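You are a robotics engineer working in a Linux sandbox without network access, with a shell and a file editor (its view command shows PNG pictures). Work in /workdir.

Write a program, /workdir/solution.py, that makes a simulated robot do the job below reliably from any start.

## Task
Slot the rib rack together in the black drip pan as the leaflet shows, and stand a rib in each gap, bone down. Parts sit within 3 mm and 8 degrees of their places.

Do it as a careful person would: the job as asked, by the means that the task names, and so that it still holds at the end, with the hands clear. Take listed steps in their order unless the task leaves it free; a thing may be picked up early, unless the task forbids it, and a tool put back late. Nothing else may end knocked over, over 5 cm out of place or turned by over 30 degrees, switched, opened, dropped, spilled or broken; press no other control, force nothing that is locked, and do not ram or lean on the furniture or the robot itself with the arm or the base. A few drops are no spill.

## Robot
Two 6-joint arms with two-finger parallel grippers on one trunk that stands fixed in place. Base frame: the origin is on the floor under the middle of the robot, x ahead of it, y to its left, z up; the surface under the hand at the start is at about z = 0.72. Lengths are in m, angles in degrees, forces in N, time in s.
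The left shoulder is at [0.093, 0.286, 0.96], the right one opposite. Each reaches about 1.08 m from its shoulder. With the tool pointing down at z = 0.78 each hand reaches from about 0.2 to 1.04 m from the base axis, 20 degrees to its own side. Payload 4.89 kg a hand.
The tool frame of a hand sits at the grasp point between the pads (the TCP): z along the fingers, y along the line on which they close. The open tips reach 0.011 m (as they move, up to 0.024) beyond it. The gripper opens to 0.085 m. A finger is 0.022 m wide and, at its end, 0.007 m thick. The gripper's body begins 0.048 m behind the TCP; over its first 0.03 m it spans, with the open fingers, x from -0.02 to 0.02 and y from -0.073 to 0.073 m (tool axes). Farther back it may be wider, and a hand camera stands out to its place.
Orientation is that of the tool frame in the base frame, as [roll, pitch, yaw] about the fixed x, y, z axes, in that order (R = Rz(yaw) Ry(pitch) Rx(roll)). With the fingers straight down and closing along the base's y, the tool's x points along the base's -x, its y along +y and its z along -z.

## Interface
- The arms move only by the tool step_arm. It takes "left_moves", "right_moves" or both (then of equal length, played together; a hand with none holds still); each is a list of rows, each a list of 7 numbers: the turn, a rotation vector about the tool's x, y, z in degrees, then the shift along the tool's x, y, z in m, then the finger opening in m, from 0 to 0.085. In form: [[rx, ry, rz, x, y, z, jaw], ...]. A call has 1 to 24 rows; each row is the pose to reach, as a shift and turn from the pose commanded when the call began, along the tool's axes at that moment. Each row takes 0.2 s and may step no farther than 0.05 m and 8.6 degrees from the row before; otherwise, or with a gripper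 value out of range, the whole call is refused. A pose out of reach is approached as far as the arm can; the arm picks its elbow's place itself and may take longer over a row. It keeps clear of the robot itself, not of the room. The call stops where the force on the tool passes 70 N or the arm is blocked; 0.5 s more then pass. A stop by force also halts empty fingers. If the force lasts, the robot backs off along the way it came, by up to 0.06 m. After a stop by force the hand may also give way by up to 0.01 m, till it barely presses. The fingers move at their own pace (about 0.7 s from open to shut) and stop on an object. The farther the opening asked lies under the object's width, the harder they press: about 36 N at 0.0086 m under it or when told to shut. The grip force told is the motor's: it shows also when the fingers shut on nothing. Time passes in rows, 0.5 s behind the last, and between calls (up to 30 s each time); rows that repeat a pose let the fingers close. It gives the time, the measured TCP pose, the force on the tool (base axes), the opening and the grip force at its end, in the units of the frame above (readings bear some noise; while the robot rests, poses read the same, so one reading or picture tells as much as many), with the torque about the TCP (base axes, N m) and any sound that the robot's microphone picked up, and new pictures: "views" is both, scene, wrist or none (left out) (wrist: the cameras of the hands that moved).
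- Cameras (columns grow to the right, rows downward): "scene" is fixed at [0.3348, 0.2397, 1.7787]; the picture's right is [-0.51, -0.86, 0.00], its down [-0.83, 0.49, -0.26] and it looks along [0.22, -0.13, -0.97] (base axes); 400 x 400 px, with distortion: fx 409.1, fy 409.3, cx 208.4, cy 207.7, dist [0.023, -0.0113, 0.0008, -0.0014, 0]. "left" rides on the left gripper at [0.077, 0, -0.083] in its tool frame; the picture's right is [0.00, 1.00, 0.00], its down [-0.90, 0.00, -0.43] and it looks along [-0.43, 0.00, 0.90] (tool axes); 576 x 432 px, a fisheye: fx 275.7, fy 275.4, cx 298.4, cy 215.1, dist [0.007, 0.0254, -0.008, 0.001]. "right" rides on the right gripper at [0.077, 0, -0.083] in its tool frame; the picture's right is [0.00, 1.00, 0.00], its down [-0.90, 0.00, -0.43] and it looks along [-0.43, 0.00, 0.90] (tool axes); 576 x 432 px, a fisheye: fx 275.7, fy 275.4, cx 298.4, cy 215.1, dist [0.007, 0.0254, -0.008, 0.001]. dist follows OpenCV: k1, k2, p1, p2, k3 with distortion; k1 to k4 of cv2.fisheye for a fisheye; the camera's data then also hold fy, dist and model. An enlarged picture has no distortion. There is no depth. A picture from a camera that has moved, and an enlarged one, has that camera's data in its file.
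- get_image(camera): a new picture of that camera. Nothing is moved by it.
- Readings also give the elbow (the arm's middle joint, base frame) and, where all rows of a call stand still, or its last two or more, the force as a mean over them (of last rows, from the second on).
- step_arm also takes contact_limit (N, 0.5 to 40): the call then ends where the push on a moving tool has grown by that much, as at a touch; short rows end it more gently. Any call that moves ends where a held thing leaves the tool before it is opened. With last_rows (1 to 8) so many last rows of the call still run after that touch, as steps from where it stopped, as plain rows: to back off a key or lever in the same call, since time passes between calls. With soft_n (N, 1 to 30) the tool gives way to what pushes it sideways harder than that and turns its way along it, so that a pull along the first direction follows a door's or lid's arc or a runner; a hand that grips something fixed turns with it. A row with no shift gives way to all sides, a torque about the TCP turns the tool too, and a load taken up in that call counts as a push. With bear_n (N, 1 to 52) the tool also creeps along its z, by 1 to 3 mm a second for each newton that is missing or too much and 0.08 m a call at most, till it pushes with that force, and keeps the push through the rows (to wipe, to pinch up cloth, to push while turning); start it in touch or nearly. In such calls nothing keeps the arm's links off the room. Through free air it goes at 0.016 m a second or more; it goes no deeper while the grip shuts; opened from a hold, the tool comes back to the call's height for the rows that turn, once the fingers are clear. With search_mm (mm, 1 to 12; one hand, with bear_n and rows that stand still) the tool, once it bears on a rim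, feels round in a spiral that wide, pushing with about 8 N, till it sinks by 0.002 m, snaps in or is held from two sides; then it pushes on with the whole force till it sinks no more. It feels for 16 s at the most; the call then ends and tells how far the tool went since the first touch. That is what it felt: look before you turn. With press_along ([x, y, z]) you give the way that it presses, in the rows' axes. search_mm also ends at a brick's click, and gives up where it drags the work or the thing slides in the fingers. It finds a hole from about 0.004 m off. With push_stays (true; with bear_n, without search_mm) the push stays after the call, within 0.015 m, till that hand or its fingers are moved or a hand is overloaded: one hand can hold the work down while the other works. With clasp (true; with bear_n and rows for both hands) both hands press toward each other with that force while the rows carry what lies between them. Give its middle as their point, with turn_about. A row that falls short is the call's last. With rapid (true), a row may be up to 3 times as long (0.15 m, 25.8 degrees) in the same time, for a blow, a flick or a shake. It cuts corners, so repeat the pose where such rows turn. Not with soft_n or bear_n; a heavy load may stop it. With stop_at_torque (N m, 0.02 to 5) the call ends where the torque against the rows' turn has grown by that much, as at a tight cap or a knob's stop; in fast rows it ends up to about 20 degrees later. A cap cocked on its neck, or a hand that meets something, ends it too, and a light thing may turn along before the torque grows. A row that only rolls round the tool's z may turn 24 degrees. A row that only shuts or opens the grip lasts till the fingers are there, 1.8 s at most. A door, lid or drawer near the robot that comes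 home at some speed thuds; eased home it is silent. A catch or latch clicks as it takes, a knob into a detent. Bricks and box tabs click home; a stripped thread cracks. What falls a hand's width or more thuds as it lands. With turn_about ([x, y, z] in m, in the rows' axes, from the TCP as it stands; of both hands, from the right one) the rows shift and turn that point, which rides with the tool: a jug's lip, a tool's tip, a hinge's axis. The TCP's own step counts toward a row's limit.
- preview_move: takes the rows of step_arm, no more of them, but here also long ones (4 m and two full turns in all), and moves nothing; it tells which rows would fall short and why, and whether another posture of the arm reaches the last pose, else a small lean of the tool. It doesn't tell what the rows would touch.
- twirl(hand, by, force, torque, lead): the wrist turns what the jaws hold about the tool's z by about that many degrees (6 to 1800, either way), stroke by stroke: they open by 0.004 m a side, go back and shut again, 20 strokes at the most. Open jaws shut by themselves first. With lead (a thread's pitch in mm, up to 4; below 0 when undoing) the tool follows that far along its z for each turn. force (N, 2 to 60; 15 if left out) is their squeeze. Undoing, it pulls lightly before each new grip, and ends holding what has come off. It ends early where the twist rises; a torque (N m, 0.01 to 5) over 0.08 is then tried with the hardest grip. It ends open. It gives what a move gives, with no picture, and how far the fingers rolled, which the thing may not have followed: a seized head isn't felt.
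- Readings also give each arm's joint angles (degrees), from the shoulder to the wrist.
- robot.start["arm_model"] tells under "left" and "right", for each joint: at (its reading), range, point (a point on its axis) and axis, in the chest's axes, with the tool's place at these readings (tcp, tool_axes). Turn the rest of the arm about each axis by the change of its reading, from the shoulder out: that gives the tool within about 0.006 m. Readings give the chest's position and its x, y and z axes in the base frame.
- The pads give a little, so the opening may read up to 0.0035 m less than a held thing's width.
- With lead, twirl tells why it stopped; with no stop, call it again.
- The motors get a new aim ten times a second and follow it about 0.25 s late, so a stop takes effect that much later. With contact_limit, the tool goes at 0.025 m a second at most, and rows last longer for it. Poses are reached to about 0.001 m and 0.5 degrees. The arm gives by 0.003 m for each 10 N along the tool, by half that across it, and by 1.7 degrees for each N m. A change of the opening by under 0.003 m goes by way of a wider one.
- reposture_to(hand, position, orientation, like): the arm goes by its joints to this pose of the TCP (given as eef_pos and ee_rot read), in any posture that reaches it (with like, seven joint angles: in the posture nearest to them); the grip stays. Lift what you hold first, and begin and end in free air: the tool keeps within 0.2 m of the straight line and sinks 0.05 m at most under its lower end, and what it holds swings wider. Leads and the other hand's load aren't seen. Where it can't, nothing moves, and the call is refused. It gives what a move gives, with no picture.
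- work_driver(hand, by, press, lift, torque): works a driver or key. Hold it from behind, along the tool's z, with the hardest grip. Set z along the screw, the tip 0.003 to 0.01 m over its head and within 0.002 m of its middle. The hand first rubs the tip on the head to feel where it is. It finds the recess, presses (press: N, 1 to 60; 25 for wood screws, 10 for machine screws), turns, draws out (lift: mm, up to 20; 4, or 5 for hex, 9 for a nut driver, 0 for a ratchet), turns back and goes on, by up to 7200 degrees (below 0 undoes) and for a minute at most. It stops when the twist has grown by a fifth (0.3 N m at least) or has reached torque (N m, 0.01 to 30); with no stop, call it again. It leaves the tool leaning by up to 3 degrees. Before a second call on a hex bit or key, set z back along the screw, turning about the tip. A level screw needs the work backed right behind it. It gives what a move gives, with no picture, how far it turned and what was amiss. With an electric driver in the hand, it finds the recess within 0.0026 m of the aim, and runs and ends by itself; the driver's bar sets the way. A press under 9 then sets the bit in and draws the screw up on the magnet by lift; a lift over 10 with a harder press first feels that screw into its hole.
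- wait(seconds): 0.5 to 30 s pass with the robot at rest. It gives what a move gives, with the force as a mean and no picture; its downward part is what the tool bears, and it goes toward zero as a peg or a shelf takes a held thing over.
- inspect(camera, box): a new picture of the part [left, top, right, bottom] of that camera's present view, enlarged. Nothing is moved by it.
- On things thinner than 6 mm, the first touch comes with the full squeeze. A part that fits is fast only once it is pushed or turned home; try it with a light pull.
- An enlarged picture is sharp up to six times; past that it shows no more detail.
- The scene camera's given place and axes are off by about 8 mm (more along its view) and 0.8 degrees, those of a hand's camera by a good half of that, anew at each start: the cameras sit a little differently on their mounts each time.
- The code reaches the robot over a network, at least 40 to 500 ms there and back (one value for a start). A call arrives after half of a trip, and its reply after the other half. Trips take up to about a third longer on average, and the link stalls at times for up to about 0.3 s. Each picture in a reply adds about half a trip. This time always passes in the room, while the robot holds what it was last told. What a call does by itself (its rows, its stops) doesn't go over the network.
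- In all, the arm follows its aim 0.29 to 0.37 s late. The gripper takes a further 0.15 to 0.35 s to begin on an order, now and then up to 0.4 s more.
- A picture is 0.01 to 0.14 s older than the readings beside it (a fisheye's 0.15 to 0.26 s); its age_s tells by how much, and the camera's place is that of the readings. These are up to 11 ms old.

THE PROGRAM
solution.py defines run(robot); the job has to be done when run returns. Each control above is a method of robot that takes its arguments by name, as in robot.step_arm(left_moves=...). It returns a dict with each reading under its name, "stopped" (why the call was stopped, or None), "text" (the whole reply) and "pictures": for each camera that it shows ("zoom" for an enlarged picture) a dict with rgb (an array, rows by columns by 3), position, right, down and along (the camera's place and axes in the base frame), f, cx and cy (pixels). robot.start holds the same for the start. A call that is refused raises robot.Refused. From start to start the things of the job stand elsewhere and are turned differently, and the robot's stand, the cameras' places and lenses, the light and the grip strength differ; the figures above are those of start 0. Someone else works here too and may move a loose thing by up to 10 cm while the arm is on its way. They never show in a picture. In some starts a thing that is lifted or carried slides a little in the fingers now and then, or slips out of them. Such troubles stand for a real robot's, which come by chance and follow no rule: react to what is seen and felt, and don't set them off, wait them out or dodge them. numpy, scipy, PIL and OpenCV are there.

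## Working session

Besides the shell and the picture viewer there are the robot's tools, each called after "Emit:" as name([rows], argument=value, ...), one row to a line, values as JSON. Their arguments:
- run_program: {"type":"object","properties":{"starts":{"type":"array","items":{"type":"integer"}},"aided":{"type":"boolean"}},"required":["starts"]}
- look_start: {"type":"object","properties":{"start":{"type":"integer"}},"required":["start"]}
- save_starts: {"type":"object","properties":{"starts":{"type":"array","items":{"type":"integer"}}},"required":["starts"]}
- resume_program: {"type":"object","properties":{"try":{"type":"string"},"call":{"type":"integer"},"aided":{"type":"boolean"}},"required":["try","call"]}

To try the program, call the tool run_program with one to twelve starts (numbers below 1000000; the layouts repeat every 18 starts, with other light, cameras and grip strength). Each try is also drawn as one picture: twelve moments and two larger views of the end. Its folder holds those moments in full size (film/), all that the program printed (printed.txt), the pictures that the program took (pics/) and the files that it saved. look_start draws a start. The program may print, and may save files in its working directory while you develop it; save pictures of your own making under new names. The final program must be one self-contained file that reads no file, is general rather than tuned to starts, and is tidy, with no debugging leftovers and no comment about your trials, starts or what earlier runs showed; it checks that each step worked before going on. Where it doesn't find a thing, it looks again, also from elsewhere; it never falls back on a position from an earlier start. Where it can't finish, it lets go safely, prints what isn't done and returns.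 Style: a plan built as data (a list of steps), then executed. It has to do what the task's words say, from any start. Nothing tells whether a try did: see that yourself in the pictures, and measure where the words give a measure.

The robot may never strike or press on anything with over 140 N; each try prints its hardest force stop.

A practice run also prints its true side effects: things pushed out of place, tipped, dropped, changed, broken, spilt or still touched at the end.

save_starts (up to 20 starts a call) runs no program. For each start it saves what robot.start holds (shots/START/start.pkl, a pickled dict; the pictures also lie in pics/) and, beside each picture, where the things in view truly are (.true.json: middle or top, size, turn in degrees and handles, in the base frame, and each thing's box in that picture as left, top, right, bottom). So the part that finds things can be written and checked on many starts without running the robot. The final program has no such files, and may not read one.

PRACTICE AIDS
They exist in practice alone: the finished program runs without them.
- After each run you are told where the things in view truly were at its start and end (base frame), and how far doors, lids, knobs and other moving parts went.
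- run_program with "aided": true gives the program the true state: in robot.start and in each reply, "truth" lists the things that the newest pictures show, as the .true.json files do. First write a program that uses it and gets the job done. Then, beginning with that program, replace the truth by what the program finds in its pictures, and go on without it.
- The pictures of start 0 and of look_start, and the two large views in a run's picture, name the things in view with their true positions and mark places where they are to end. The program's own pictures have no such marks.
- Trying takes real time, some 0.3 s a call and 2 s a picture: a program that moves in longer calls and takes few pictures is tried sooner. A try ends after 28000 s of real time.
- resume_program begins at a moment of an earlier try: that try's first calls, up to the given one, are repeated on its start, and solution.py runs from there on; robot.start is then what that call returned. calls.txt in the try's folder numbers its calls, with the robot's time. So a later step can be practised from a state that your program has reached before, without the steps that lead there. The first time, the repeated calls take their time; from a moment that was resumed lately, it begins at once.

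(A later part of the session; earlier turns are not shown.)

Emit:
run_program(starts=[208,215,216,217,210,243,244,245,246,247,248,249], aided=true)

```text
start 208: the program ran to its end; ended at 839 s after 398 calls; force stops 0; side effects: none; picture: runs/038_start208/film.png
truly, at the start (base frame, m): long slotted rail middle [0.743, 0.249, 0.746], turned -3.0 degrees; long slotted rail middle [0.745, 0.284, 0.746], turned -3.0 degrees; divider plate middle [0.671, 0.323, 0.76], turned -3.0 degrees; divider plate middle [0.823, 0.315, 0.76], turned -3.0 degrees; divider plate middle [0.673, 0.358, 0.76], turned -3.0 degrees; divider plate middle [0.825, 0.35, 0.76], turned -3.0 degrees; divider plate middle [0.675, 0.393, 0.76], turned -3.0 degrees; rubbed beef rib middle [0.649, -0.249, 0.75], turned -88.0 degrees; rubbed beef rib middle [0.923, -0.029, 0.746], turned -106.0 degrees; rubbed beef rib middle [0.789, -0.25, 0.75], turned -89.0 degrees; rubbed beef rib middle [0.859, -0.25, 0.75], turned -92.0 degrees; white rib tray middle [0.754, -0.249, 0.727], turned -90.0 degrees; grooved plate stand middle [0.747, 0.319, 0.73], turned -93.0 degrees; black drip pan middle [0.76, 0.043, 0.732], turned -90.0 degrees; glaze cup middle [0.68, -0.396, 0.735], turned -90.0 degrees; slaw cup middle [0.8, -0.396, 0.735], turned -90.0 degrees
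truly, at the end (base frame, m): long slotted rail middle [0.795, 0.044, 0.742], turned -90.0 degrees; long slotted rail middle [0.725, 0.045, 0.742], turned -90.0 degrees; divider plate middle [0.759, -0.065, 0.762], turned 0.0 degrees; divider plate middle [0.76, 0.1, 0.762], turned 0.0 degrees; divider plate middle [0.759, -0.011, 0.762], turned 0.0 degrees; divider plate middle [0.76, 0.155, 0.762], turned 0.0 degrees; divider plate middle [0.76, 0.044, 0.762], turned 0.0 degrees; rubbed beef rib middle [0.76, 0.127, 0.786], turned 0.0 degrees; rubbed beef rib middle [0.76, 0.017, 0.786], turned 180.0 degrees; rubbed beef rib middle [0.76, -0.038, 0.786], turned 1.0 degrees; rubbed beef rib middle [0.76, 0.072, 0.786], turned 180.0 degrees; brown takeaway box left lid wing middle [0.627, -0.593, 0.721], turned to 0.0 degrees (shut 90.0, open 0.0); brown takeaway box left back ear middle [0.617, -0.705, 0.721], turned to 0.0 degrees (shut 90.0, open 0.0); glaze cup middle [0.68, -0.396, 0.735], turned -90.0 degrees
truly, parts that move: brown takeaway box lid flap turns from 90 (shut) to 0 (open) degrees: 0 at the start, 0 to 0 on the way, 0 at the end; brown takeaway box left lid wing turns from 90 (shut) to 0 (open) degrees: 0 at the start, 0 to 0 on the way, 0 at the end; brown takeaway box left back ear turns from 90 (shut) to 0 (open) degrees: 0 at the start, 0 to 0 on the way, 0 at the end; brown takeaway box lid turns from 90 (shut) to 0 (open) degrees: 0 at the start, 0 to 0 on the way, 0 at the end

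start 215: the program ran to its end; ended at 899 s after 478 calls; force stops 0; side effects: none; picture: runs/038_start215/film.png
truly, at the start (base frame, m): long slotted rail middle [0.716, 0.207, 0.746], turned -3.0 degrees; long slotted rail middle [0.718, 0.242, 0.746], turned -3.0 degrees; divider plate middle [0.644, 0.281, 0.76], turned -3.0 degrees; divider plate middle [0.795, 0.272, 0.76], turned -3.0 degrees; divider plate middle [0.646, 0.316, 0.76], turned -3.0 degrees; divider plate middle [0.798, 0.307, 0.76], turned -3.0 degrees; divider plate middle [0.648, 0.351, 0.76], turned -3.0 degrees; rubbed beef rib middle [0.684, -0.316, 0.75], turned -101.0 degrees; rubbed beef rib middle [0.913, -0.062, 0.746], turned 101.0 degrees; rubbed beef rib middle [0.808, -0.305, 0.75], turned -88.0 degrees; rubbed beef rib middle [0.865, -0.315, 0.75], turned 95.0 degrees; grooved plate stand middle [0.72, 0.277, 0.73], turned -93.0 degrees; black drip pan middle [0.76, -0.007, 0.732], turned -90.0 degrees; white rib tray middle [0.773, -0.306, 0.727], turned -89.0 degrees
truly, at the end (base frame, m): long slotted rail middle [0.794, -0.007, 0.742], turned 90.0 degrees; long slotted rail middle [0.724, -0.006, 0.742], turned 90.0 degrees; divider plate middle [0.759, -0.116, 0.762], turned 0.0 degrees; divider plate middle [0.759, -0.061, 0.762], turned 0.0 degrees; divider plate middle [0.759, 0.049, 0.762], turned 0.0 degrees; divider plate middle [0.759, 0.104, 0.762], turned 0.0 degrees; divider plate middle [0.759, -0.007, 0.762], turned 0.0 degrees; rubbed beef rib middle [0.76, 0.076, 0.786], turned 180.0 degrees; rubbed beef rib middle [0.761, -0.033, 0.786], turned -180.0 degrees; rubbed beef rib middle [0.76, -0.089, 0.786], turned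 0.0 degrees; rubbed beef rib middle [0.759, 0.022, 0.786], turned 0.0 degrees; brown takeaway box left lid wing middle [0.627, -0.643, 0.721], turned to 0.0 degrees (shut 90.0, open 0.0); glaze cup middle [0.68, -0.446, 0.735], turned -90.0 degrees; brown takeaway box left back ear middle [0.617, -0.755, 0.721], turned to 0.0 degrees (shut 90.0, open 0.0)
truly, parts that move: brown takeaway box lid flap turns from 90 (shut) to 0 (open) degrees: 0 at the start, 0 to 0 on the way, 0 at the end; brown takeaway box left lid wing turns from 90 (shut) to 0 (open) degrees: 0 at the start, 0 to 0 on the way, 0 at the end; brown takeaway box left back ear turns from 90 (shut) to 0 (open) degrees: 0 at the start, 0 to 0 on the way, 0 at the end; brown takeaway box lid turns from 90 (shut) to 0 (open) degrees: 0 at the start, 0 to 0 on the way, 0 at the end; brown takeaway box right lid wing turns from 90 (shut) to 0 (open) degrees: 0 at the start, 0 to 0 on the way, 0 at the end

start 216: the program ran to its end; ended at 575 s after 340 calls; force stops 0; side effects: none; picture: runs/038_start216/film.png
truly, at the start (base frame, m): long slotted rail middle [0.68, 0.251, 0.746], turned 2.0 degrees; long slotted rail middle [0.678, 0.286, 0.746], turned 2.0 degrees; divider plate middle [0.601, 0.318, 0.76], turned 2.0 degrees; divider plate middle [0.753, 0.324, 0.76], turned 2.0 degrees; divider plate middle [0.6, 0.353, 0.76], turned 2.0 degrees; divider plate middle [0.752, 0.359, 0.76], turned 2.0 degrees; divider plate middle [0.598, 0.388, 0.76], turned 2.0 degrees; rubbed beef rib middle [0.6, -0.238, 0.75], turned -92.0 degrees; rubbed beef rib middle [0.67, -0.243, 0.75], turned -97.0 degrees; rubbed beef rib middle [0.74, -0.248, 0.75], turned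 -93.0 degrees; rubbed beef rib middle [0.809, -0.253, 0.75], turned -96.0 degrees; grooved plate stand middle [0.677, 0.321, 0.73], turned -88.0 degrees; black drip pan middle [0.71, 0.043, 0.732], turned -90.0 degrees; white rib tray middle [0.705, -0.245, 0.727], turned -94.0 degrees; glaze cup middle [0.63, -0.396, 0.735], turned -90.0 degrees; slaw cup middle [0.75, -0.396, 0.735], turned -90.0 degrees
truly, at the end (base frame, m): long slotted rail middle [0.745, 0.043, 0.742], turned 90.0 degrees; long slotted rail middle [0.675, 0.044, 0.742], turned 90.0 degrees; divider plate middle [0.71, -0.066, 0.762], turned 0.0 degrees; divider plate middle [0.71, -0.011, 0.762], turned 0.0 degrees; divider plate middle [0.71, 0.044, 0.762], turned 0.0 degrees; divider plate middle [0.711, 0.154, 0.762], turned 0.0 degrees; divider plate middle [0.71, 0.098, 0.762], turned 0.0 degrees; rubbed beef rib middle [0.711, -0.041, 0.786], turned 180.0 degrees; rubbed beef rib middle [0.711, 0.125, 0.786], turned -180.0 degrees; rubbed beef rib middle [0.71, 0.016, 0.786], turned 180.0 degrees; rubbed beef rib middle [0.711, 0.071, 0.786], turned 180.0 degrees; brown takeaway box left lid wing middle [0.577, -0.593, 0.721], turned to 0.0 degrees (shut 90.0, open 0.0); brown takeaway box left back ear middle [0.567, -0.705, 0.721], turned to 0.0 degrees (shut 90.0, open 0.0); glaze cup middle [0.63, -0.396, 0.735], turned -90.0 degrees; brown takeaway box lid middle [0.69, -0.596, 0.721], turned to 0.0 degrees (shut 90.0, open 0.0); brown takeaway box lid flap middle [0.69, -0.493, 0.721], turned to 0.0 degrees (shut 90.0, open 0.0)
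truly, parts that move: brown takeaway box lid flap turns from 90 (shut) to 0 (open) degrees: 0 at the start, 0 to 0 on the way, 0 at the end; brown takeaway box left lid wing turns from 90 (shut) to 0 (open) degrees: 0 at the start, 0 to 0 on the way, 0 at the end; brown takeaway box left back ear turns from 90 (shut) to 0 (open) degrees: 0 at the start, 0 to 0 on the way, 0 at the end; brown takeaway box lid turns from 90 (shut) to 0 (open) degrees: 0 at the start, 0 to 0 on the way, 0 at the end

start 217: the program ran to its end; ended at 700 s after 349 calls; force stops 0; side effects: none; picture: runs/038_start217/film.png
truly, at the start (base frame, m): long slotted rail middle [0.758, 0.204, 0.746], turned 8.0 degrees; long slotted rail middle [0.754, 0.239, 0.746], turned 8.0 degrees; divider plate middle [0.674, 0.264, 0.76], turned 8.0 degrees; divider plate middle [0.825, 0.284, 0.76], turned 8.0 degrees; divider plate middle [0.669, 0.298, 0.76], turned 8.0 degrees; divider plate middle [0.82, 0.318, 0.76], turned 8.0 degrees; divider plate middle [0.665, 0.333, 0.76], turned 8.0 degrees; rubbed beef rib middle [0.594, -0.134, 0.746], turned -112.0 degrees; rubbed beef rib middle [0.684, -0.3, 0.75], turned -93.0 degrees; rubbed beef rib middle [0.754, -0.3, 0.75], turned -89.0 degrees; rubbed beef rib middle [0.951, -0.247, 0.746], turned 82.0 degrees; white rib tray middle [0.719, -0.3, 0.727], turned -90.0 degrees; grooved plate stand middle [0.749, 0.274, 0.73], turned -82.0 degrees; glaze cup middle [0.68, -0.446, 0.735], turned -90.0 degrees; black drip pan middle [0.76, -0.007, 0.732], turned -90.0 degrees; slaw cup middle [0.8, -0.446, 0.735], turned -90.0 degrees
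truly, at the end (base frame, m): long slotted rail middle [0.795, -0.007, 0.742], turned 90.0 degrees; long slotted rail middle [0.725, -0.006, 0.742], turned 90.0 degrees; divider plate middle [0.76, -0.116, 0.762], turned 0.0 degrees; divider plate middle [0.76, -0.061, 0.762], turned 0.0 degrees; divider plate middle [0.759, -0.007, 0.762], turned 0.0 degrees; divider plate middle [0.76, 0.103, 0.762], turned 0.0 degrees; divider plate middle [0.76, 0.049, 0.762], turned 0.0 degrees; rubbed beef rib middle [0.759, 0.077, 0.786], turned 180.0 degrees; rubbed beef rib middle [0.76, 0.021, 0.786], turned 180.0 degrees; rubbed beef rib middle [0.76, -0.034, 0.786], turned 0.0 degrees; rubbed beef rib middle [0.76, -0.089, 0.786], turned 0.0 degrees; brown takeaway box left lid wing middle [0.627, -0.643, 0.721], turned to 0.0 degrees (shut 90.0, open 0.0); glaze cup middle [0.68, -0.446, 0.735], turned -90.0 degrees; brown takeaway box left back ear middle [0.617, -0.755, 0.721], turned to 0.0 degrees (shut 90.0, open 0.0)
truly, parts that move: brown takeaway box lid flap turns from 90 (shut) to 0 (open) degrees: 0 at the start, 0 to 0 on the way, 0 at the end; brown takeaway box left lid wing turns from 90 (shut) to 0 (open) degrees: 0 at the start, 0 to 0 on the way, 0 at the end; brown takeaway box left back ear turns from 90 (shut) to 0 (open) degrees: 0 at the start, 0 to 0 on the way, 0 at the end

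start 210: the program ran to its end; ended at 858 s after 402 calls; force stops 0; side effects: none; picture: runs/038_start210/film.png
truly, at the start (base frame, m): long slotted rail middle [0.812, 0.207, 0.746], turned -2.0 degrees; long slotted rail middle [0.813, 0.242, 0.746], turned -2.0 degrees; divider plate middle [0.738, 0.279, 0.76], turned -2.0 degrees; divider plate middle [0.89, 0.274, 0.76], turned -2.0 degrees; divider plate middle [0.739, 0.314, 0.76], turned -2.0 degrees; divider plate middle [0.891, 0.309, 0.76], turned -2.0 degrees; divider plate middle [0.74, 0.349, 0.76], turned -2.0 degrees; rubbed beef rib middle [0.645, -0.292, 0.75], turned -88.0 degrees; rubbed beef rib middle [0.73, -0.286, 0.75], turned 99.0 degrees; rubbed beef rib middle [0.943, -0.175, 0.746], turned -2.0 degrees; rubbed beef rib middle [0.855, -0.292, 0.75], turned -92.0 degrees; black drip pan middle [0.76, -0.007, 0.732], turned -90.0 degrees; white rib tray middle [0.75, -0.292, 0.727], turned -90.0 degrees; glaze cup middle [0.68, -0.446, 0.735], turned -90.0 degrees
truly, at the end (base frame, m): long slotted rail middle [0.795, -0.007, 0.742], turned 90.0 degrees; long slotted rail middle [0.725, -0.007, 0.742], turned 90.0 degrees; divider plate middle [0.76, -0.117, 0.762], turned 0.0 degrees; divider plate middle [0.76, 0.048, 0.762], turned 0.0 degrees; divider plate middle [0.76, -0.061, 0.762], turned 0.0 degrees; divider plate middle [0.759, 0.104, 0.762], turned 0.0 degrees; divider plate middle [0.76, -0.007, 0.762], turned 0.0 degrees; rubbed beef rib middle [0.759, 0.021, 0.786], turned 0.0 degrees; rubbed beef rib middle [0.76, 0.076, 0.786], turned 179.0 degrees; rubbed beef rib middle [0.76, -0.089, 0.786], turned 0.0 degrees; rubbed beef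 rib middle [0.759, -0.036, 0.786], turned 180.0 degrees; brown takeaway box left lid wing middle [0.627, -0.643, 0.721], turned to 0.0 degrees (shut 90.0, open 0.0); glaze cup middle [0.68, -0.446, 0.735], turned -90.0 degrees; brown takeaway box left back ear middle [0.617, -0.755, 0.721], turned to 0.0 degrees (shut 90.0, open 0.0)
truly, parts that move: brown takeaway box lid flap turns from 90 (shut) to 0 (open) degrees: 0 at the start, 0 to 0 on the way, 0 at the end; brown takeaway box left lid wing turns from 90 (shut) to 0 (open) degrees: 0 at the start, 0 to 0 on the way, 0 at the end; brown takeaway box left back ear turns from 90 (shut) to 0 (open) degrees: 0 at the start, 0 to 0 on the way, 0 at the end

start 243: the program ran to its end; ended at 713 s after 370 calls; force stops 0; side effects: none; picture: runs/038_start243/film.png
truly, at the start (base frame, m): long slotted rail middle [0.722, -0.011, 0.746], turned 2.0 degrees; long slotted rail middle [0.721, 0.024, 0.746], turned 2.0 degrees; divider plate middle [0.643, 0.055, 0.76], turned 2.0 degrees; divider plate middle [0.795, 0.062, 0.76], turned 2.0 degrees; divider plate middle [0.642, 0.09, 0.76], turned 2.0 degrees; divider plate middle [0.794, 0.097, 0.76], turned 2.0 degrees; divider plate middle [0.64, 0.125, 0.76], turned 2.0 degrees; rubbed beef rib middle [0.626, -0.498, 0.75], turned -87.0 degrees; rubbed beef rib middle [0.589, -0.25, 0.746], turned -76.0 degrees; rubbed beef rib middle [0.721, -0.477, 0.75], turned -72.0 degrees; rubbed beef rib middle [0.946, -0.381, 0.746], turned 96.0 degrees; grooved plate stand middle [0.719, 0.059, 0.73], turned -88.0 degrees; black drip pan middle [0.76, -0.207, 0.732], turned -90.0 degrees; white rib tray middle [0.731, -0.497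, 0.727], turned -89.0 degrees; glaze cup middle [0.68, -0.646, 0.735], turned -90.0 degrees
truly, at the end (base frame, m): long slotted rail middle [0.795, -0.206, 0.742], turned 90.0 degrees; long slotted rail middle [0.725, -0.206, 0.742], turned 90.0 degrees; divider plate middle [0.76, -0.317, 0.762], turned 0.0 degrees; divider plate middle [0.76, -0.262, 0.762], turned 0.0 degrees; divider plate middle [0.76, -0.206, 0.762], turned 0.0 degrees; divider plate middle [0.76, -0.151, 0.762], turned 0.0 degrees; divider plate middle [0.76, -0.096, 0.762], turned 0.0 degrees; rubbed beef rib middle [0.76, -0.289, 0.786], turned 0.0 degrees; rubbed beef rib middle [0.76, -0.179, 0.786], turned 0.0 degrees; rubbed beef rib middle [0.76, -0.124, 0.786], turned 0.0 degrees; rubbed beef rib middle [0.76, -0.233, 0.786], turned -180.0 degrees; glaze cup middle [0.68, -0.646, 0.735], turned -90.0 degrees
truly, parts that move: brown takeaway box lid flap turns from 90 (shut) to 0 (open) degrees: 0 at the start, 0 to 0 on the way, 0 at the end; brown takeaway box left lid wing turns from 90 (shut) to 0 (open) degrees: 0 at the start, 0 to 0 on the way, 0 at the end

start 244: the program ran to its end; ended at 598 s after 334 calls; force stops 0; side effects: none; picture: runs/038_start244/film.png
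truly, at the start (base frame, m): long slotted rail middle [0.743, 0.249, 0.746], turned -3.0 degrees; long slotted rail middle [0.745, 0.284, 0.746], turned -3.0 degrees; divider plate middle [0.671, 0.323, 0.76], turned -3.0 degrees; divider plate middle [0.823, 0.315, 0.76], turned -3.0 degrees; divider plate middle [0.673, 0.358, 0.76], turned -3.0 degrees; divider plate middle [0.825, 0.35, 0.76], turned -3.0 degrees; divider plate middle [0.675, 0.393, 0.76], turned -3.0 degrees; rubbed beef rib middle [0.649, -0.249, 0.75], turned -88.0 degrees; rubbed beef rib middle [0.923, -0.029, 0.746], turned -106.0 degrees; rubbed beef rib middle [0.789, -0.25, 0.75], turned -89.0 degrees; rubbed beef rib middle [0.859, -0.25, 0.75], turned -92.0 degrees; white rib tray middle [0.754, -0.249, 0.727], turned -90.0 degrees; grooved plate stand middle [0.747, 0.319, 0.73], turned -93.0 degrees; black drip pan middle [0.76, 0.043, 0.732], turned -90.0 degrees; glaze cup middle [0.68, -0.396, 0.735], turned -90.0 degrees; slaw cup middle [0.8, -0.396, 0.735], turned -90.0 degrees
truly, at the end (base frame, m): long slotted rail middle [0.795, 0.043, 0.742], turned 90.0 degrees; long slotted rail middle [0.725, 0.043, 0.742], turned 90.0 degrees; divider plate middle [0.759, -0.067, 0.762], turned 0.0 degrees; divider plate middle [0.76, 0.098, 0.762], turned 0.0 degrees; divider plate middle [0.759, -0.012, 0.762], turned 0.0 degrees; divider plate middle [0.761, 0.153, 0.762], turned 0.0 degrees; divider plate middle [0.76, 0.043, 0.762], turned 0.0 degrees; rubbed beef rib middle [0.76, 0.126, 0.786], turned -1.0 degrees; rubbed beef rib middle [0.762, -0.04, 0.786], turned 180.0 degrees; rubbed beef rib middle [0.761, 0.016, 0.786], turned 0.0 degrees; rubbed beef rib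 middle [0.76, 0.071, 0.786], turned -180.0 degrees; brown takeaway box left lid wing middle [0.627, -0.593, 0.721], turned to 0.0 degrees (shut 90.0, open 0.0); brown takeaway box left back ear middle [0.617, -0.705, 0.721], turned to 0.0 degrees (shut 90.0, open 0.0); glaze cup middle [0.68, -0.396, 0.735], turned -90.0 degrees
truly, parts that move: brown takeaway box lid flap turns from 90 (shut) to 0 (open) degrees: 0 at the start, 0 to 0 on the way, 0 at the end; brown takeaway box left lid wing turns from 90 (shut) to 0 (open) degrees: 0 at the start, 0 to 0 on the way, 0 at the end; brown takeaway box left back ear turns from 90 (shut) to 0 (open) degrees: 0 at the start, 0 to 0 on the way, 0 at the end; brown takeaway box right lid wing turns from 90 (shut) to 0 (open) degrees: 0 at the start, 0 to 0 on the way, 0 at the end

start 245: the program ran to its end; ended at 655 s after 378 calls; force stops 0; side effects: none; picture: runs/038_start245/film.png
truly, at the start (base frame, m): long slotted rail middle [0.81, 0.09, 0.746], turned -3.0 degrees; long slotted rail middle [0.812, 0.125, 0.746], turned -3.0 degrees; divider plate middle [0.738, 0.164, 0.76], turned -3.0 degrees; divider plate middle [0.89, 0.156, 0.76], turned -3.0 degrees; divider plate middle [0.74, 0.199, 0.76], turned -3.0 degrees; divider plate middle [0.891, 0.191, 0.76], turned -3.0 degrees; divider plate middle [0.742, 0.234, 0.76], turned -3.0 degrees; rubbed beef rib middle [0.618, -0.386, 0.75], turned -89.0 degrees; rubbed beef rib middle [0.931, -0.172, 0.746], turned -91.0 degrees; rubbed beef rib middle [0.719, -0.401, 0.75], turned 59.0 degrees; rubbed beef rib middle [0.848, -0.406, 0.75], turned 91.0 degrees; black drip pan middle [0.76, -0.107, 0.732], turned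 -90.0 degrees; white rib tray middle [0.723, -0.389, 0.727], turned -91.0 degrees; glaze cup middle [0.68, -0.546, 0.735], turned -90.0 degrees
truly, at the end (base frame, m): long slotted rail middle [0.791, -0.109, 0.742], turned 92.0 degrees; long slotted rail middle [0.721, -0.112, 0.742], turned 92.0 degrees; divider plate middle [0.76, -0.22, 0.762], turned 2.0 degrees; divider plate middle [0.758, -0.165, 0.762], turned 2.0 degrees; divider plate middle [0.756, -0.11, 0.762], turned 2.0 degrees; divider plate middle [0.755, -0.055, 0.762], turned 2.0 degrees; divider plate middle [0.753, -0.001, 0.762], turned 1.0 degrees; rubbed beef rib middle [0.756, -0.137, 0.786], turned 2.0 degrees; rubbed beef rib middle [0.759, -0.192, 0.786], turned -179.0 degrees; rubbed beef rib middle [0.755, -0.026, 0.786], turned 2.0 degrees; rubbed beef rib middle [0.755, -0.082, 0.786], turned -178.0 degrees; glaze cup middle [0.68, -0.546, 0.735], turned -90.0 degrees; brown takeaway box left lid wing middle [0.627, -0.743, 0.721], turned to 0.0 degrees (shut 90.0, open 0.0)
truly, parts that move: brown takeaway box lid flap turns from 90 (shut) to 0 (open) degrees: 0 at the start, 0 to 0 on the way, 0 at the end; brown takeaway box left lid wing turns from 90 (shut) to 0 (open) degrees: 0 at the start, 0 to 0 on the way, 0 at the end; brown takeaway box lid turns from 90 (shut) to 0 (open) degrees: 0 at the start, 0 to 0 on the way, 0 at the end

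start 246: the program ran to its end; ended at 714 s after 430 calls; force stops 0; side effects: none; picture: runs/038_start246/film.png
truly, at the start (base frame, m): long slotted rail middle [0.812, 0.207, 0.746], turned -2.0 degrees; long slotted rail middle [0.813, 0.242, 0.746], turned -2.0 degrees; divider plate middle [0.738, 0.279, 0.76], turned -2.0 degrees; divider plate middle [0.89, 0.274, 0.76], turned -2.0 degrees; divider plate middle [0.739, 0.314, 0.76], turned -2.0 degrees; divider plate middle [0.891, 0.309, 0.76], turned -2.0 degrees; divider plate middle [0.74, 0.349, 0.76], turned -2.0 degrees; rubbed beef rib middle [0.645, -0.292, 0.75], turned -88.0 degrees; rubbed beef rib middle [0.73, -0.286, 0.75], turned 99.0 degrees; rubbed beef rib middle [0.943, -0.175, 0.746], turned -2.0 degrees; rubbed beef rib middle [0.855, -0.292, 0.75], turned -92.0 degrees; white rib tray middle [0.75, -0.292, 0.727], turned -90.0 degrees; grooved plate stand middle [0.814, 0.277, 0.73], turned -92.0 degrees; glaze cup middle [0.68, -0.446, 0.735], turned -90.0 degrees; black drip pan middle [0.76, -0.007, 0.732], turned -90.0 degrees; slaw cup middle [0.8, -0.446, 0.735], turned -90.0 degrees
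truly, at the end (base frame, m): long slotted rail middle [0.795, -0.007, 0.742], turned 90.0 degrees; long slotted rail middle [0.725, -0.007, 0.742], turned 90.0 degrees; divider plate middle [0.759, -0.117, 0.762], turned 0.0 degrees; divider plate middle [0.759, 0.048, 0.762], turned 0.0 degrees; divider plate middle [0.759, -0.062, 0.762], turned 0.0 degrees; divider plate middle [0.759, 0.103, 0.762], turned 0.0 degrees; divider plate middle [0.759, -0.007, 0.762], turned 0.0 degrees; rubbed beef rib middle [0.759, 0.021, 0.786], turned 0.0 degrees; rubbed beef rib middle [0.761, 0.076, 0.786], turned -180.0 degrees; rubbed beef rib middle [0.76, -0.089, 0.786], turned 0.0 degrees; rubbed beef rib middle [0.761, -0.034, 0.786], turned 180.0 degrees; brown takeaway box left lid wing middle [0.627, -0.643, 0.721], turned to 0.0 degrees (shut 90.0, open 0.0); glaze cup middle [0.68, -0.446, 0.735], turned -90.0 degrees; brown takeaway box left back ear middle [0.617, -0.755, 0.721], turned to 0.0 degrees (shut 90.0, open 0.0)
truly, parts that move: brown takeaway box lid flap turns from 90 (shut) to 0 (open) degrees: 0 at the start, 0 to 0 on the way, 0 at the end; brown takeaway box left lid wing turns from 90 (shut) to 0 (open) degrees: 0 at the start, 0 to 0 on the way, 0 at the end; brown takeaway box left back ear turns from 90 (shut) to 0 (open) degrees: 0 at the start, 0 to 0 on the way, 0 at the end

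start 247: the program ran to its end; ended at 514 s after 331 calls; force stops 0; side effects: none; picture: runs/038_start247/film.png
truly, at the start (base frame, m): long slotted rail middle [0.766, 0.103, 0.746], turned 8.0 degrees; long slotted rail middle [0.761, 0.137, 0.746], turned 8.0 degrees; divider plate middle [0.681, 0.161, 0.76], turned 8.0 degrees; divider plate middle [0.831, 0.183, 0.76], turned 8.0 degrees; divider plate middle [0.676, 0.196, 0.76], turned 8.0 degrees; divider plate middle [0.826, 0.218, 0.76], turned 8.0 degrees; divider plate middle [0.671, 0.23, 0.76], turned 8.0 degrees; rubbed beef rib middle [0.614, -0.406, 0.75], turned -87.0 degrees; rubbed beef rib middle [0.684, -0.404, 0.75], turned -92.0 degrees; rubbed beef rib middle [0.754, -0.403, 0.75], turned -88.0 degrees; rubbed beef rib middle [0.824, -0.401, 0.75], turned -91.0 degrees; grooved plate stand middle [0.756, 0.172, 0.73], turned -82.0 degrees; black drip pan middle [0.71, -0.107, 0.732], turned -90.0 degrees; white rib tray middle [0.719, -0.404, 0.727], turned -89.0 degrees; glaze cup middle [0.63, -0.546, 0.735], turned -90.0 degrees; slaw cup middle [0.75, -0.546, 0.735], turned -90.0 degrees
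truly, at the end (base frame, m): long slotted rail middle [0.745, -0.107, 0.742], turned 90.0 degrees; long slotted rail middle [0.675, -0.107, 0.742], turned 90.0 degrees; divider plate middle [0.71, -0.217, 0.762], turned 0.0 degrees; divider plate middle [0.71, -0.162, 0.762], turned 0.0 degrees; divider plate middle [0.71, -0.107, 0.762], turned 0.0 degrees; divider plate middle [0.71, -0.052, 0.762], turned -1.0 degrees; divider plate middle [0.71, 0.003, 0.762], turned 0.0 degrees; rubbed beef rib middle [0.71, -0.024, 0.786], turned 0.0 degrees; rubbed beef rib middle [0.71, -0.134, 0.786], turned -180.0 degrees; rubbed beef rib middle [0.71, -0.08, 0.786], turned 0.0 degrees; rubbed beef rib middle [0.71, -0.19, 0.786], turned -180.0 degrees; glaze cup middle [0.63, -0.546, 0.735], turned -90.0 degrees; brown takeaway box left lid wing middle [0.577, -0.743, 0.721], turned to 0.0 degrees (shut 90.0, open 0.0); brown takeaway box lid flap middle [0.69, -0.643, 0.721], turned to 0.0 degrees (shut 90.0, open 0.0)
truly, parts that move: brown takeaway box lid flap turns from 90 (shut) to 0 (open) degrees: 0 at the start, 0 to 0 on the way, 0 at the end; brown takeaway box left lid wing turns from 90 (shut) to 0 (open) degrees: 0 at the start, 0 to 0 on the way, 0 at the end; brown takeaway box lid turns from 90 (shut) to 0 (open) degrees: 0 at the start, 0 to 0 on the way, 0 at the end

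start 248: the program ran to its end; ended at 632 s after 361 calls; force stops 0; side effects: none; picture: runs/038_start248/film.png
truly, at the start (base frame, m): long slotted rail middle [0.706, 0.202, 0.746], turned -4.0 degrees; long slotted rail middle [0.709, 0.237, 0.746], turned -4.0 degrees; divider plate middle [0.635, 0.277, 0.76], turned -4.0 degrees; divider plate middle [0.787, 0.266, 0.76], turned -4.0 degrees; divider plate middle [0.638, 0.312, 0.76], turned -4.0 degrees; divider plate middle [0.79, 0.301, 0.76], turned -4.0 degrees; divider plate middle [0.641, 0.347, 0.76], turned -4.0 degrees; rubbed beef rib middle [0.627, -0.296, 0.75], turned -88.0 degrees; rubbed beef rib middle [0.77, -0.302, 0.75], turned 23.0 degrees; rubbed beef rib middle [0.929, 0.049, 0.746], turned 73.0 degrees; rubbed beef rib middle [0.959, -0.281, 0.746], turned 109.0 degrees; white rib tray middle [0.732, -0.296, 0.727], turned -90.0 degrees; grooved plate stand middle [0.711, 0.271, 0.73], turned -94.0 degrees; glaze cup middle [0.68, -0.446, 0.735], turned -90.0 degrees; black drip pan middle [0.76, -0.007, 0.732], turned -90.0 degrees; slaw cup middle [0.8, -0.446, 0.735], turned -90.0 degrees
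truly, at the end (base frame, m): long slotted rail middle [0.795, -0.006, 0.742], turned -90.0 degrees; long slotted rail middle [0.725, -0.006, 0.742], turned -90.0 degrees; divider plate middle [0.76, -0.117, 0.762], turned 0.0 degrees; divider plate middle [0.76, -0.061, 0.762], turned 0.0 degrees; divider plate middle [0.76, -0.007, 0.762], turned 0.0 degrees; divider plate middle [0.76, 0.104, 0.762], turned 0.0 degrees; divider plate middle [0.76, 0.049, 0.762], turned 0.0 degrees; rubbed beef rib middle [0.76, 0.021, 0.786], turned 0.0 degrees; rubbed beef rib middle [0.76, 0.076, 0.786], turned 0.0 degrees; rubbed beef rib middle [0.76, -0.089, 0.786], turned 0.0 degrees; rubbed beef rib middle [0.76, -0.033, 0.786], turned 179.0 degrees; brown takeaway box left lid wing middle [0.627, -0.643, 0.721], turned to 0.0 degrees (shut 90.0, open 0.0); glaze cup middle [0.68, -0.446, 0.735], turned -90.0 degrees; brown takeaway box left back ear middle [0.617, -0.755, 0.721], turned to 0.0 degrees (shut 90.0, open 0.0)
truly, parts that move: brown takeaway box lid flap turns from 90 (shut) to 0 (open) degrees: 0 at the start, 0 to 0 on the way, 0 at the end; brown takeaway box left lid wing turns from 90 (shut) to 0 (open) degrees: 0 at the start, 0 to 0 on the way, 0 at the end; brown takeaway box left back ear turns from 90 (shut) to 0 (open) degrees: 0 at the start, 0 to 0 on the way, 0 at the end; brown takeaway box right lid wing turns from 90 (shut) to 0 (open) degrees: 0 at the start, 0 to 0 on the way, 0 at the end

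start 249: the program ran to its end; ended at 622 s after 304 calls; force stops 0; side effects: none; picture: runs/038_start249/film.png
truly, at the start (base frame, m): long slotted rail middle [0.704, 0.237, 0.746], turned 0.0 degrees; long slotted rail middle [0.704, 0.272, 0.746], turned 0.0 degrees; divider plate middle [0.628, 0.308, 0.76], turned 0.0 degrees; divider plate middle [0.78, 0.307, 0.76], turned 0.0 degrees; divider plate middle [0.628, 0.343, 0.76], turned 0.0 degrees; divider plate middle [0.78, 0.342, 0.76], turned 0.0 degrees; divider plate middle [0.629, 0.378, 0.76], turned 0.0 degrees; rubbed beef rib middle [0.584, -0.232, 0.75], turned -93.0 degrees; rubbed beef rib middle [0.654, -0.238, 0.75], turned -98.0 degrees; rubbed beef rib middle [0.875, -0.04, 0.746], turned -121.0 degrees; rubbed beef rib middle [0.753, -0.248, 0.75], turned -49.0 degrees; white rib tray middle [0.688, -0.241, 0.727], turned -95.0 degrees; grooved plate stand middle [0.704, 0.307, 0.73], turned -90.0 degrees; black drip pan middle [0.71, 0.043, 0.732], turned -90.0 degrees; glaze cup middle [0.63, -0.396, 0.735], turned -90.0 degrees; slaw cup middle [0.75, -0.396, 0.735], turned -90.0 degrees
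truly, at the end (base frame, m): long slotted rail middle [0.745, 0.042, 0.742], turned 90.0 degrees; long slotted rail middle [0.675, 0.043, 0.742], turned -90.0 degrees; divider plate middle [0.71, -0.067, 0.762], turned 0.0 degrees; divider plate middle [0.71, -0.013, 0.762], turned 0.0 degrees; divider plate middle [0.71, 0.042, 0.762], turned 0.0 degrees; divider plate middle [0.711, 0.152, 0.762], turned 0.0 degrees; divider plate middle [0.71, 0.098, 0.762], turned 0.0 degrees; rubbed beef rib middle [0.71, 0.015, 0.786], turned 180.0 degrees; rubbed beef rib middle [0.71, 0.072, 0.786], turned 180.0 degrees; rubbed beef rib middle [0.71, -0.039, 0.786], turned -180.0 degrees; rubbed beef rib middle [0.71, 0.126, 0.786], turned 0.0 degrees; brown takeaway box left lid wing middle [0.577, -0.593, 0.721], turned to 0.0 degrees (shut 90.0, open 0.0); brown takeaway box left back ear middle [0.567, -0.705, 0.721], turned to 0.0 degrees (shut 90.0, open 0.0); glaze cup middle [0.63, -0.396, 0.735], turned -90.0 degrees; brown takeaway box lid middle [0.69, -0.596, 0.721], turned to 0.0 degrees (shut 90.0, open 0.0); brown takeaway box lid flap middle [0.69, -0.493, 0.721], turned to 0.0 degrees (shut 90.0, open 0.0)
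truly, parts that move: brown takeaway box lid flap turns from 90 (shut) to 0 (open) degrees: 0 at the start, 0 to 0 on the way, 0 at the end; brown takeaway box left lid wing turns from 90 (shut) to 0 (open) degrees: 0 at the start, 0 to 0 on the way, 0 at the end; brown takeaway box left back ear turns from 90 (shut) to 0 (open) degrees: 0 at the start, 0 to 0 on the way, 0 at the end; brown takeaway box lid turns from 90 (shut) to 0 (open) degrees: 0 at the start, 0 to 0 on the way, 0 at the end
```

```bash
cd /workdir/dev; python3 brief.py '038_*' | cut -c1-260; python3 acc.py '038_*'
```

```text
038_start208 raL raL diL diL diL w3 shove@170 g(0,0) diL shove@204 g(0,0) diL w5 lr4 lr4 riR take:Dropped(@283 lr4/83 riR riR adj3 hand_over@362 riR adj4
038_start210 raL raL diR diR diL shove@162 g(0,0) diR shove@200 ff=93/0.32 g(0,0) shove@237 g(0,0) diL lr4 lr4 lr4 riR riR riR riR adj3
038_start215 raL raL diR w3 diR diR !!181:stopped in row 8 (right hand): lower:Dropped(@181 ff=89/0.68 g(0,1) diL hand_over@249 diR shove@268 g(0,0) diR lr4 lr4 riR riR adj2 take:Dropped(@369 lr4/90 riL hand_over@418 riL adj4 adj1
038_start216 raL raL diR diR diL w7 diL shove@184 g(0,0) diL lr4 riR riR riR riR adj1
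038_start217 raL raL diR diR diR diR shove@184 g(0,0) diL lr4 lr4 lr4 riR riR riR adj3 riR adj4
038_start243 raR raR diR diR diR diR diR lr4 lr4 lr4 riR riR riR riR adj4 adj1 adj2 adj3
038_start244 raL raL diL diL diL shove@160 g(0,0) diL shove@194 g(0,0) diL lr4 lr4 riR riR riR riR
038_start245 raR raR w3 diR diR diR diR diR w3 lr4 lr4 lr4 riR adj1 riR riR riR adj4 adj3
038_start246 raL raL diR diR diL shove@163 g(0,0) shove@175 g(0,0) diR shove@213 g(0,0) shove@225 g(0,0) diL lr4 lr4 lr4 riR riR riR adj3 adj3 riR adj1 adj3
038_start247 raR raR diR diR diR diR diR lr4 riR riR riR riR adj2 adj1
038_start248 raL raL diR diR diL diL shove@194 g(0,0) diR lr4 lr4 lr4 riR riR riR adj3 riR adj4
038_start249 raL raL diR diR diR diL shove@173 g(0,0) diL lr4 lr4 riR riR riR riR
038_start208 true x [0.22 0.22 0.22 0.22] y [0.06 0.06 0.06 0.06] pan [0.57 0.24] rib [-0.35  0.92] -0.0
038_start210 true x [ 0.11 -0.89 -0.89  0.11] y [ 0.28  0.28 -1.72  0.28] pan [ 0.97 -0.34] rib [ 0.63 -0.23] -0.0
038_start215 true x [ 0.78 -0.22  1.78  0.78] y [-0.06  0.94  0.94 -0.06] pan [0.57 0.52] rib [-0.32  0.84] -0.0
038_start216 true x [ 0.89  0.89 -0.11  0.89] y [-1.06 -0.06 -0.06 -2.06] pan [ 0.68 -1.35] rib [ 0.39 -0.72] -0.0
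038_start217 true x [-0.89  0.11  0.11  0.11] y [1.06 0.06 0.06 0.06] pan [0.72 0.3 ] rib [0.58 0.83] -0.0
038_start243 true x [0. 0. 0. 0.] y [-0.06 -0.06  0.94 -0.06] pan [0.02 0.49] rib [-0.    0.97] -0.0
038_start244 true x [0.11 0.11 1.11 2.11] y [ 0.5  0.5  0.5 -0.5] pan [ 1.52 -0.44] rib [ 0.65 -0.47] -0.0
038_start245 true x [-1.22 -1.22 -0.22  2.78] y [1.94 0.94 0.94 0.94] pan [0.31 1.12] rib [-0.08  1.11] 2.0
038_start246 true x [ 1.56 -0.44  1.56  0.56] y [0.5 0.5 0.5 0.5] pan [0.44 0.4 ] rib [-0.95  0.27] -0.0
038_start247 true x [0. 0. 0. 0.] y [ 0.5 -0.5  0.5 -0.5] pan [0.22 0.01] rib [-0.11 -0.01] -0.0
038_start248 true x [0. 0. 0. 0.] y [-0.06 -0.06  0.94 -0.06] pan [-0.29  0.19] rib [-0.48  0.67] -0.0
038_start249 true x [-0.11 -0.11 -0.11 -0.11] y [ 0.94  1.94 -0.06  0.94] pan [0.26 0.07] rib [ 0.15 -0.38] -0.0
44 mean [0.24 0.17 0.52 0.01 0.02 0.24 0.  ] sd [0.64 0.68 0.5  0.63 0.57 0.69 0.  ]
dist [0.51 1.85 2.12 2.24]
rel [-0.5   0.24] [0.57 0.64]
```

```bash
cd /workdir/dev; cat t.py; echo ----; cat t2.py; echo ----; cat acc.py
```

```text
from lg import *
from prog import *
import os
np.set_printoptions(suppress=True,precision=1,linewidth=220)
for d in sorted(glob.glob('/workdir/runs/'+sys.argv[1])):
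    log=pickle.load(open(d+'/log.pkl','rb')); pan=None; out=[]; stack=[]
    for e in log:
        if 'note' not in e:
            stack=e['stack']; last=e; continue
        n=e['note']
        if n[0] in('check_pan','locate_pan') and not isinstance(n[1],str): pan=n[1]
        if n[0]=='lower' and 'gap' in n[1]: out.append(f"[{n[1][-1]} miss {n[3][0]*1000:.1f},{n[3][1]*1000:.1f}]")
        if n[0]=='confirm' and n[1]=='rib' and 'check_rib' in stack:
            p=carry(inverse(pan),n[3][:3,3]); k=int(np.argmin(np.abs(p[1]-np.array([0.0825,0.0275,-0.0275,-0.0825])))); y=p[1]-[0.0825,0.0275,-0.0275,-0.0825][k]
            out.append(f"{'I' if 'bring_rib' not in stack else 'c'}{k+1}({p[0]*1000:.1f},{y*1000:.1f})")
    print(os.path.basename(d)[-3:],*out)
----
from lg import *
import os
from collections import Counter
C=Counter()
for pat in sys.argv[1:]:
 for d in sorted(glob.glob('/workdir/runs/'+pat)):
    log=pickle.load(open(d+'/log.pkl','rb')); known=[]; out=[]
    for e in log:
        if 'note' in e or 'left_eef_pos' not in e: continue
        s=side(e); p=np.array(e[s+'_eef_pos'])
        st=[x for x in e['stack'] if x not in('play','move','g','call','_slipping','run')][:2]
        R=[np.array(t['centre']) for t in e['truth'] if 'rib' in t['name'] and abs(t['centre'][2]-0.786)<0.0015]
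        for r in R:
            m=[k for k in known if np.linalg.norm(k-r)<0.02]
            if not m: known.append(r); continue
            dd=(r-m[0])*1000; m[0][:]=r
            if np.abs(dd[:2]).max()>0.5:
                own=abs(p[1]-r[1])<0.02
                if not own: out.append(f"{e['call']}:{'/'.join(st)}:{dd[0]:.0f},{dd[1]:.0f}(gap {abs(p[1]-m[0][1]+dd[1]/1000)*1000:.1f} w{e[s+'_width']*1000:.1f} z{p[2]:.3f} rot{e[s+'_ee_rot']})")
                C[own,tuple(st)]+=1
    print(os.path.basename(d)[-3:],*out,sep='\n   ')
for k,v in C.items(): print(k,v)
----
from ds import *
from multiprocessing import Pool
np.set_printoptions(suppress=True,precision=2,linewidth=200)
def one(d):
    r=Run(d); its=[i for i in r.items if 'inspect' in i[0]['stack'] and i[0]['stack'][1:3]==['look','check_rib'] or 'inspect' in i[0]['stack'] and i[0]['stack'][:2]==['look','check_rib']]
    if len(its)<4: return None
    vs=[r.view(i) for i in its[-4:]]; T={}
    for v in vs:
        for t in v.truth: T[t.kind,tuple(np.round(t.place/0.027))]=t
    T=list(T.values()); pan=[t for t in T if t.kind=='pan']; D=[t for t in T if t.kind=='divider']; R=[t for t in T if t.kind=='rail']
    if not pan: return None
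    pan=pan[0]; c=[pan.place[:2]]*2
    for t in R: c.append(t.place[:2]-(0.035*np.sign(t.place[0]-pan.place[0]),0))
    for t in D: c.append(t.place[:2]-(0,0.055*np.round((t.place[1]-pan.place[1])/0.055)))
    c=np.mean(c,0); out=[]
    for v,st in zip(vs,gaps()):
        nom=c+(0,st.along); rib=min([t for t in T if t.kind=='rib'],key=lambda t:np.linalg.norm(t.place[:2]-nom))
        pp,sh,n=refine_pan(pan,[v],[t for t in T if t.kind!='pan'])
        rp,sh2,n2=refine_rib(rib,[v],[t for t in T if t.kind in('rib','divider') and t is not rib])
        out.append([*(rib.place[:2]-nom)*1000,*(pp[:2,3]-c)*1000,*(rp[:2,3]-rib.place[:2])*1000,heading(pan.pose)])
    return r.name,np.array(out)
if __name__=='__main__':
    ds=[d for p in(sys.argv[1:] or ['02[0-6]_*']) for d in sorted(glob.glob('/workdir/runs/'+p)) if os.path.exists(d+'/mount.pkl')]
    res=[x for x in Pool(2).map(one,ds) if x]
    for n,o in res: print(n,'true x',o[:,0],'y',o[:,1],'pan',o[:,2:4].mean(0),'rib',o[:,4:6].mean(0),o[0,6].round())
    A=np.vstack([o for n,o in res if abs(o[0,6])<0.5]); print(len(A),'mean',A.mean(0),'sd',A.std(0)); print('dist',np.percentile(np.hypot(A[:,0],A[:,1]),(50,90,97,100)))
    print('rel',(A[:,4:6]-A[:,2:4]).mean(0),(A[:,4:6]-A[:,2:4]).std(0))
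```

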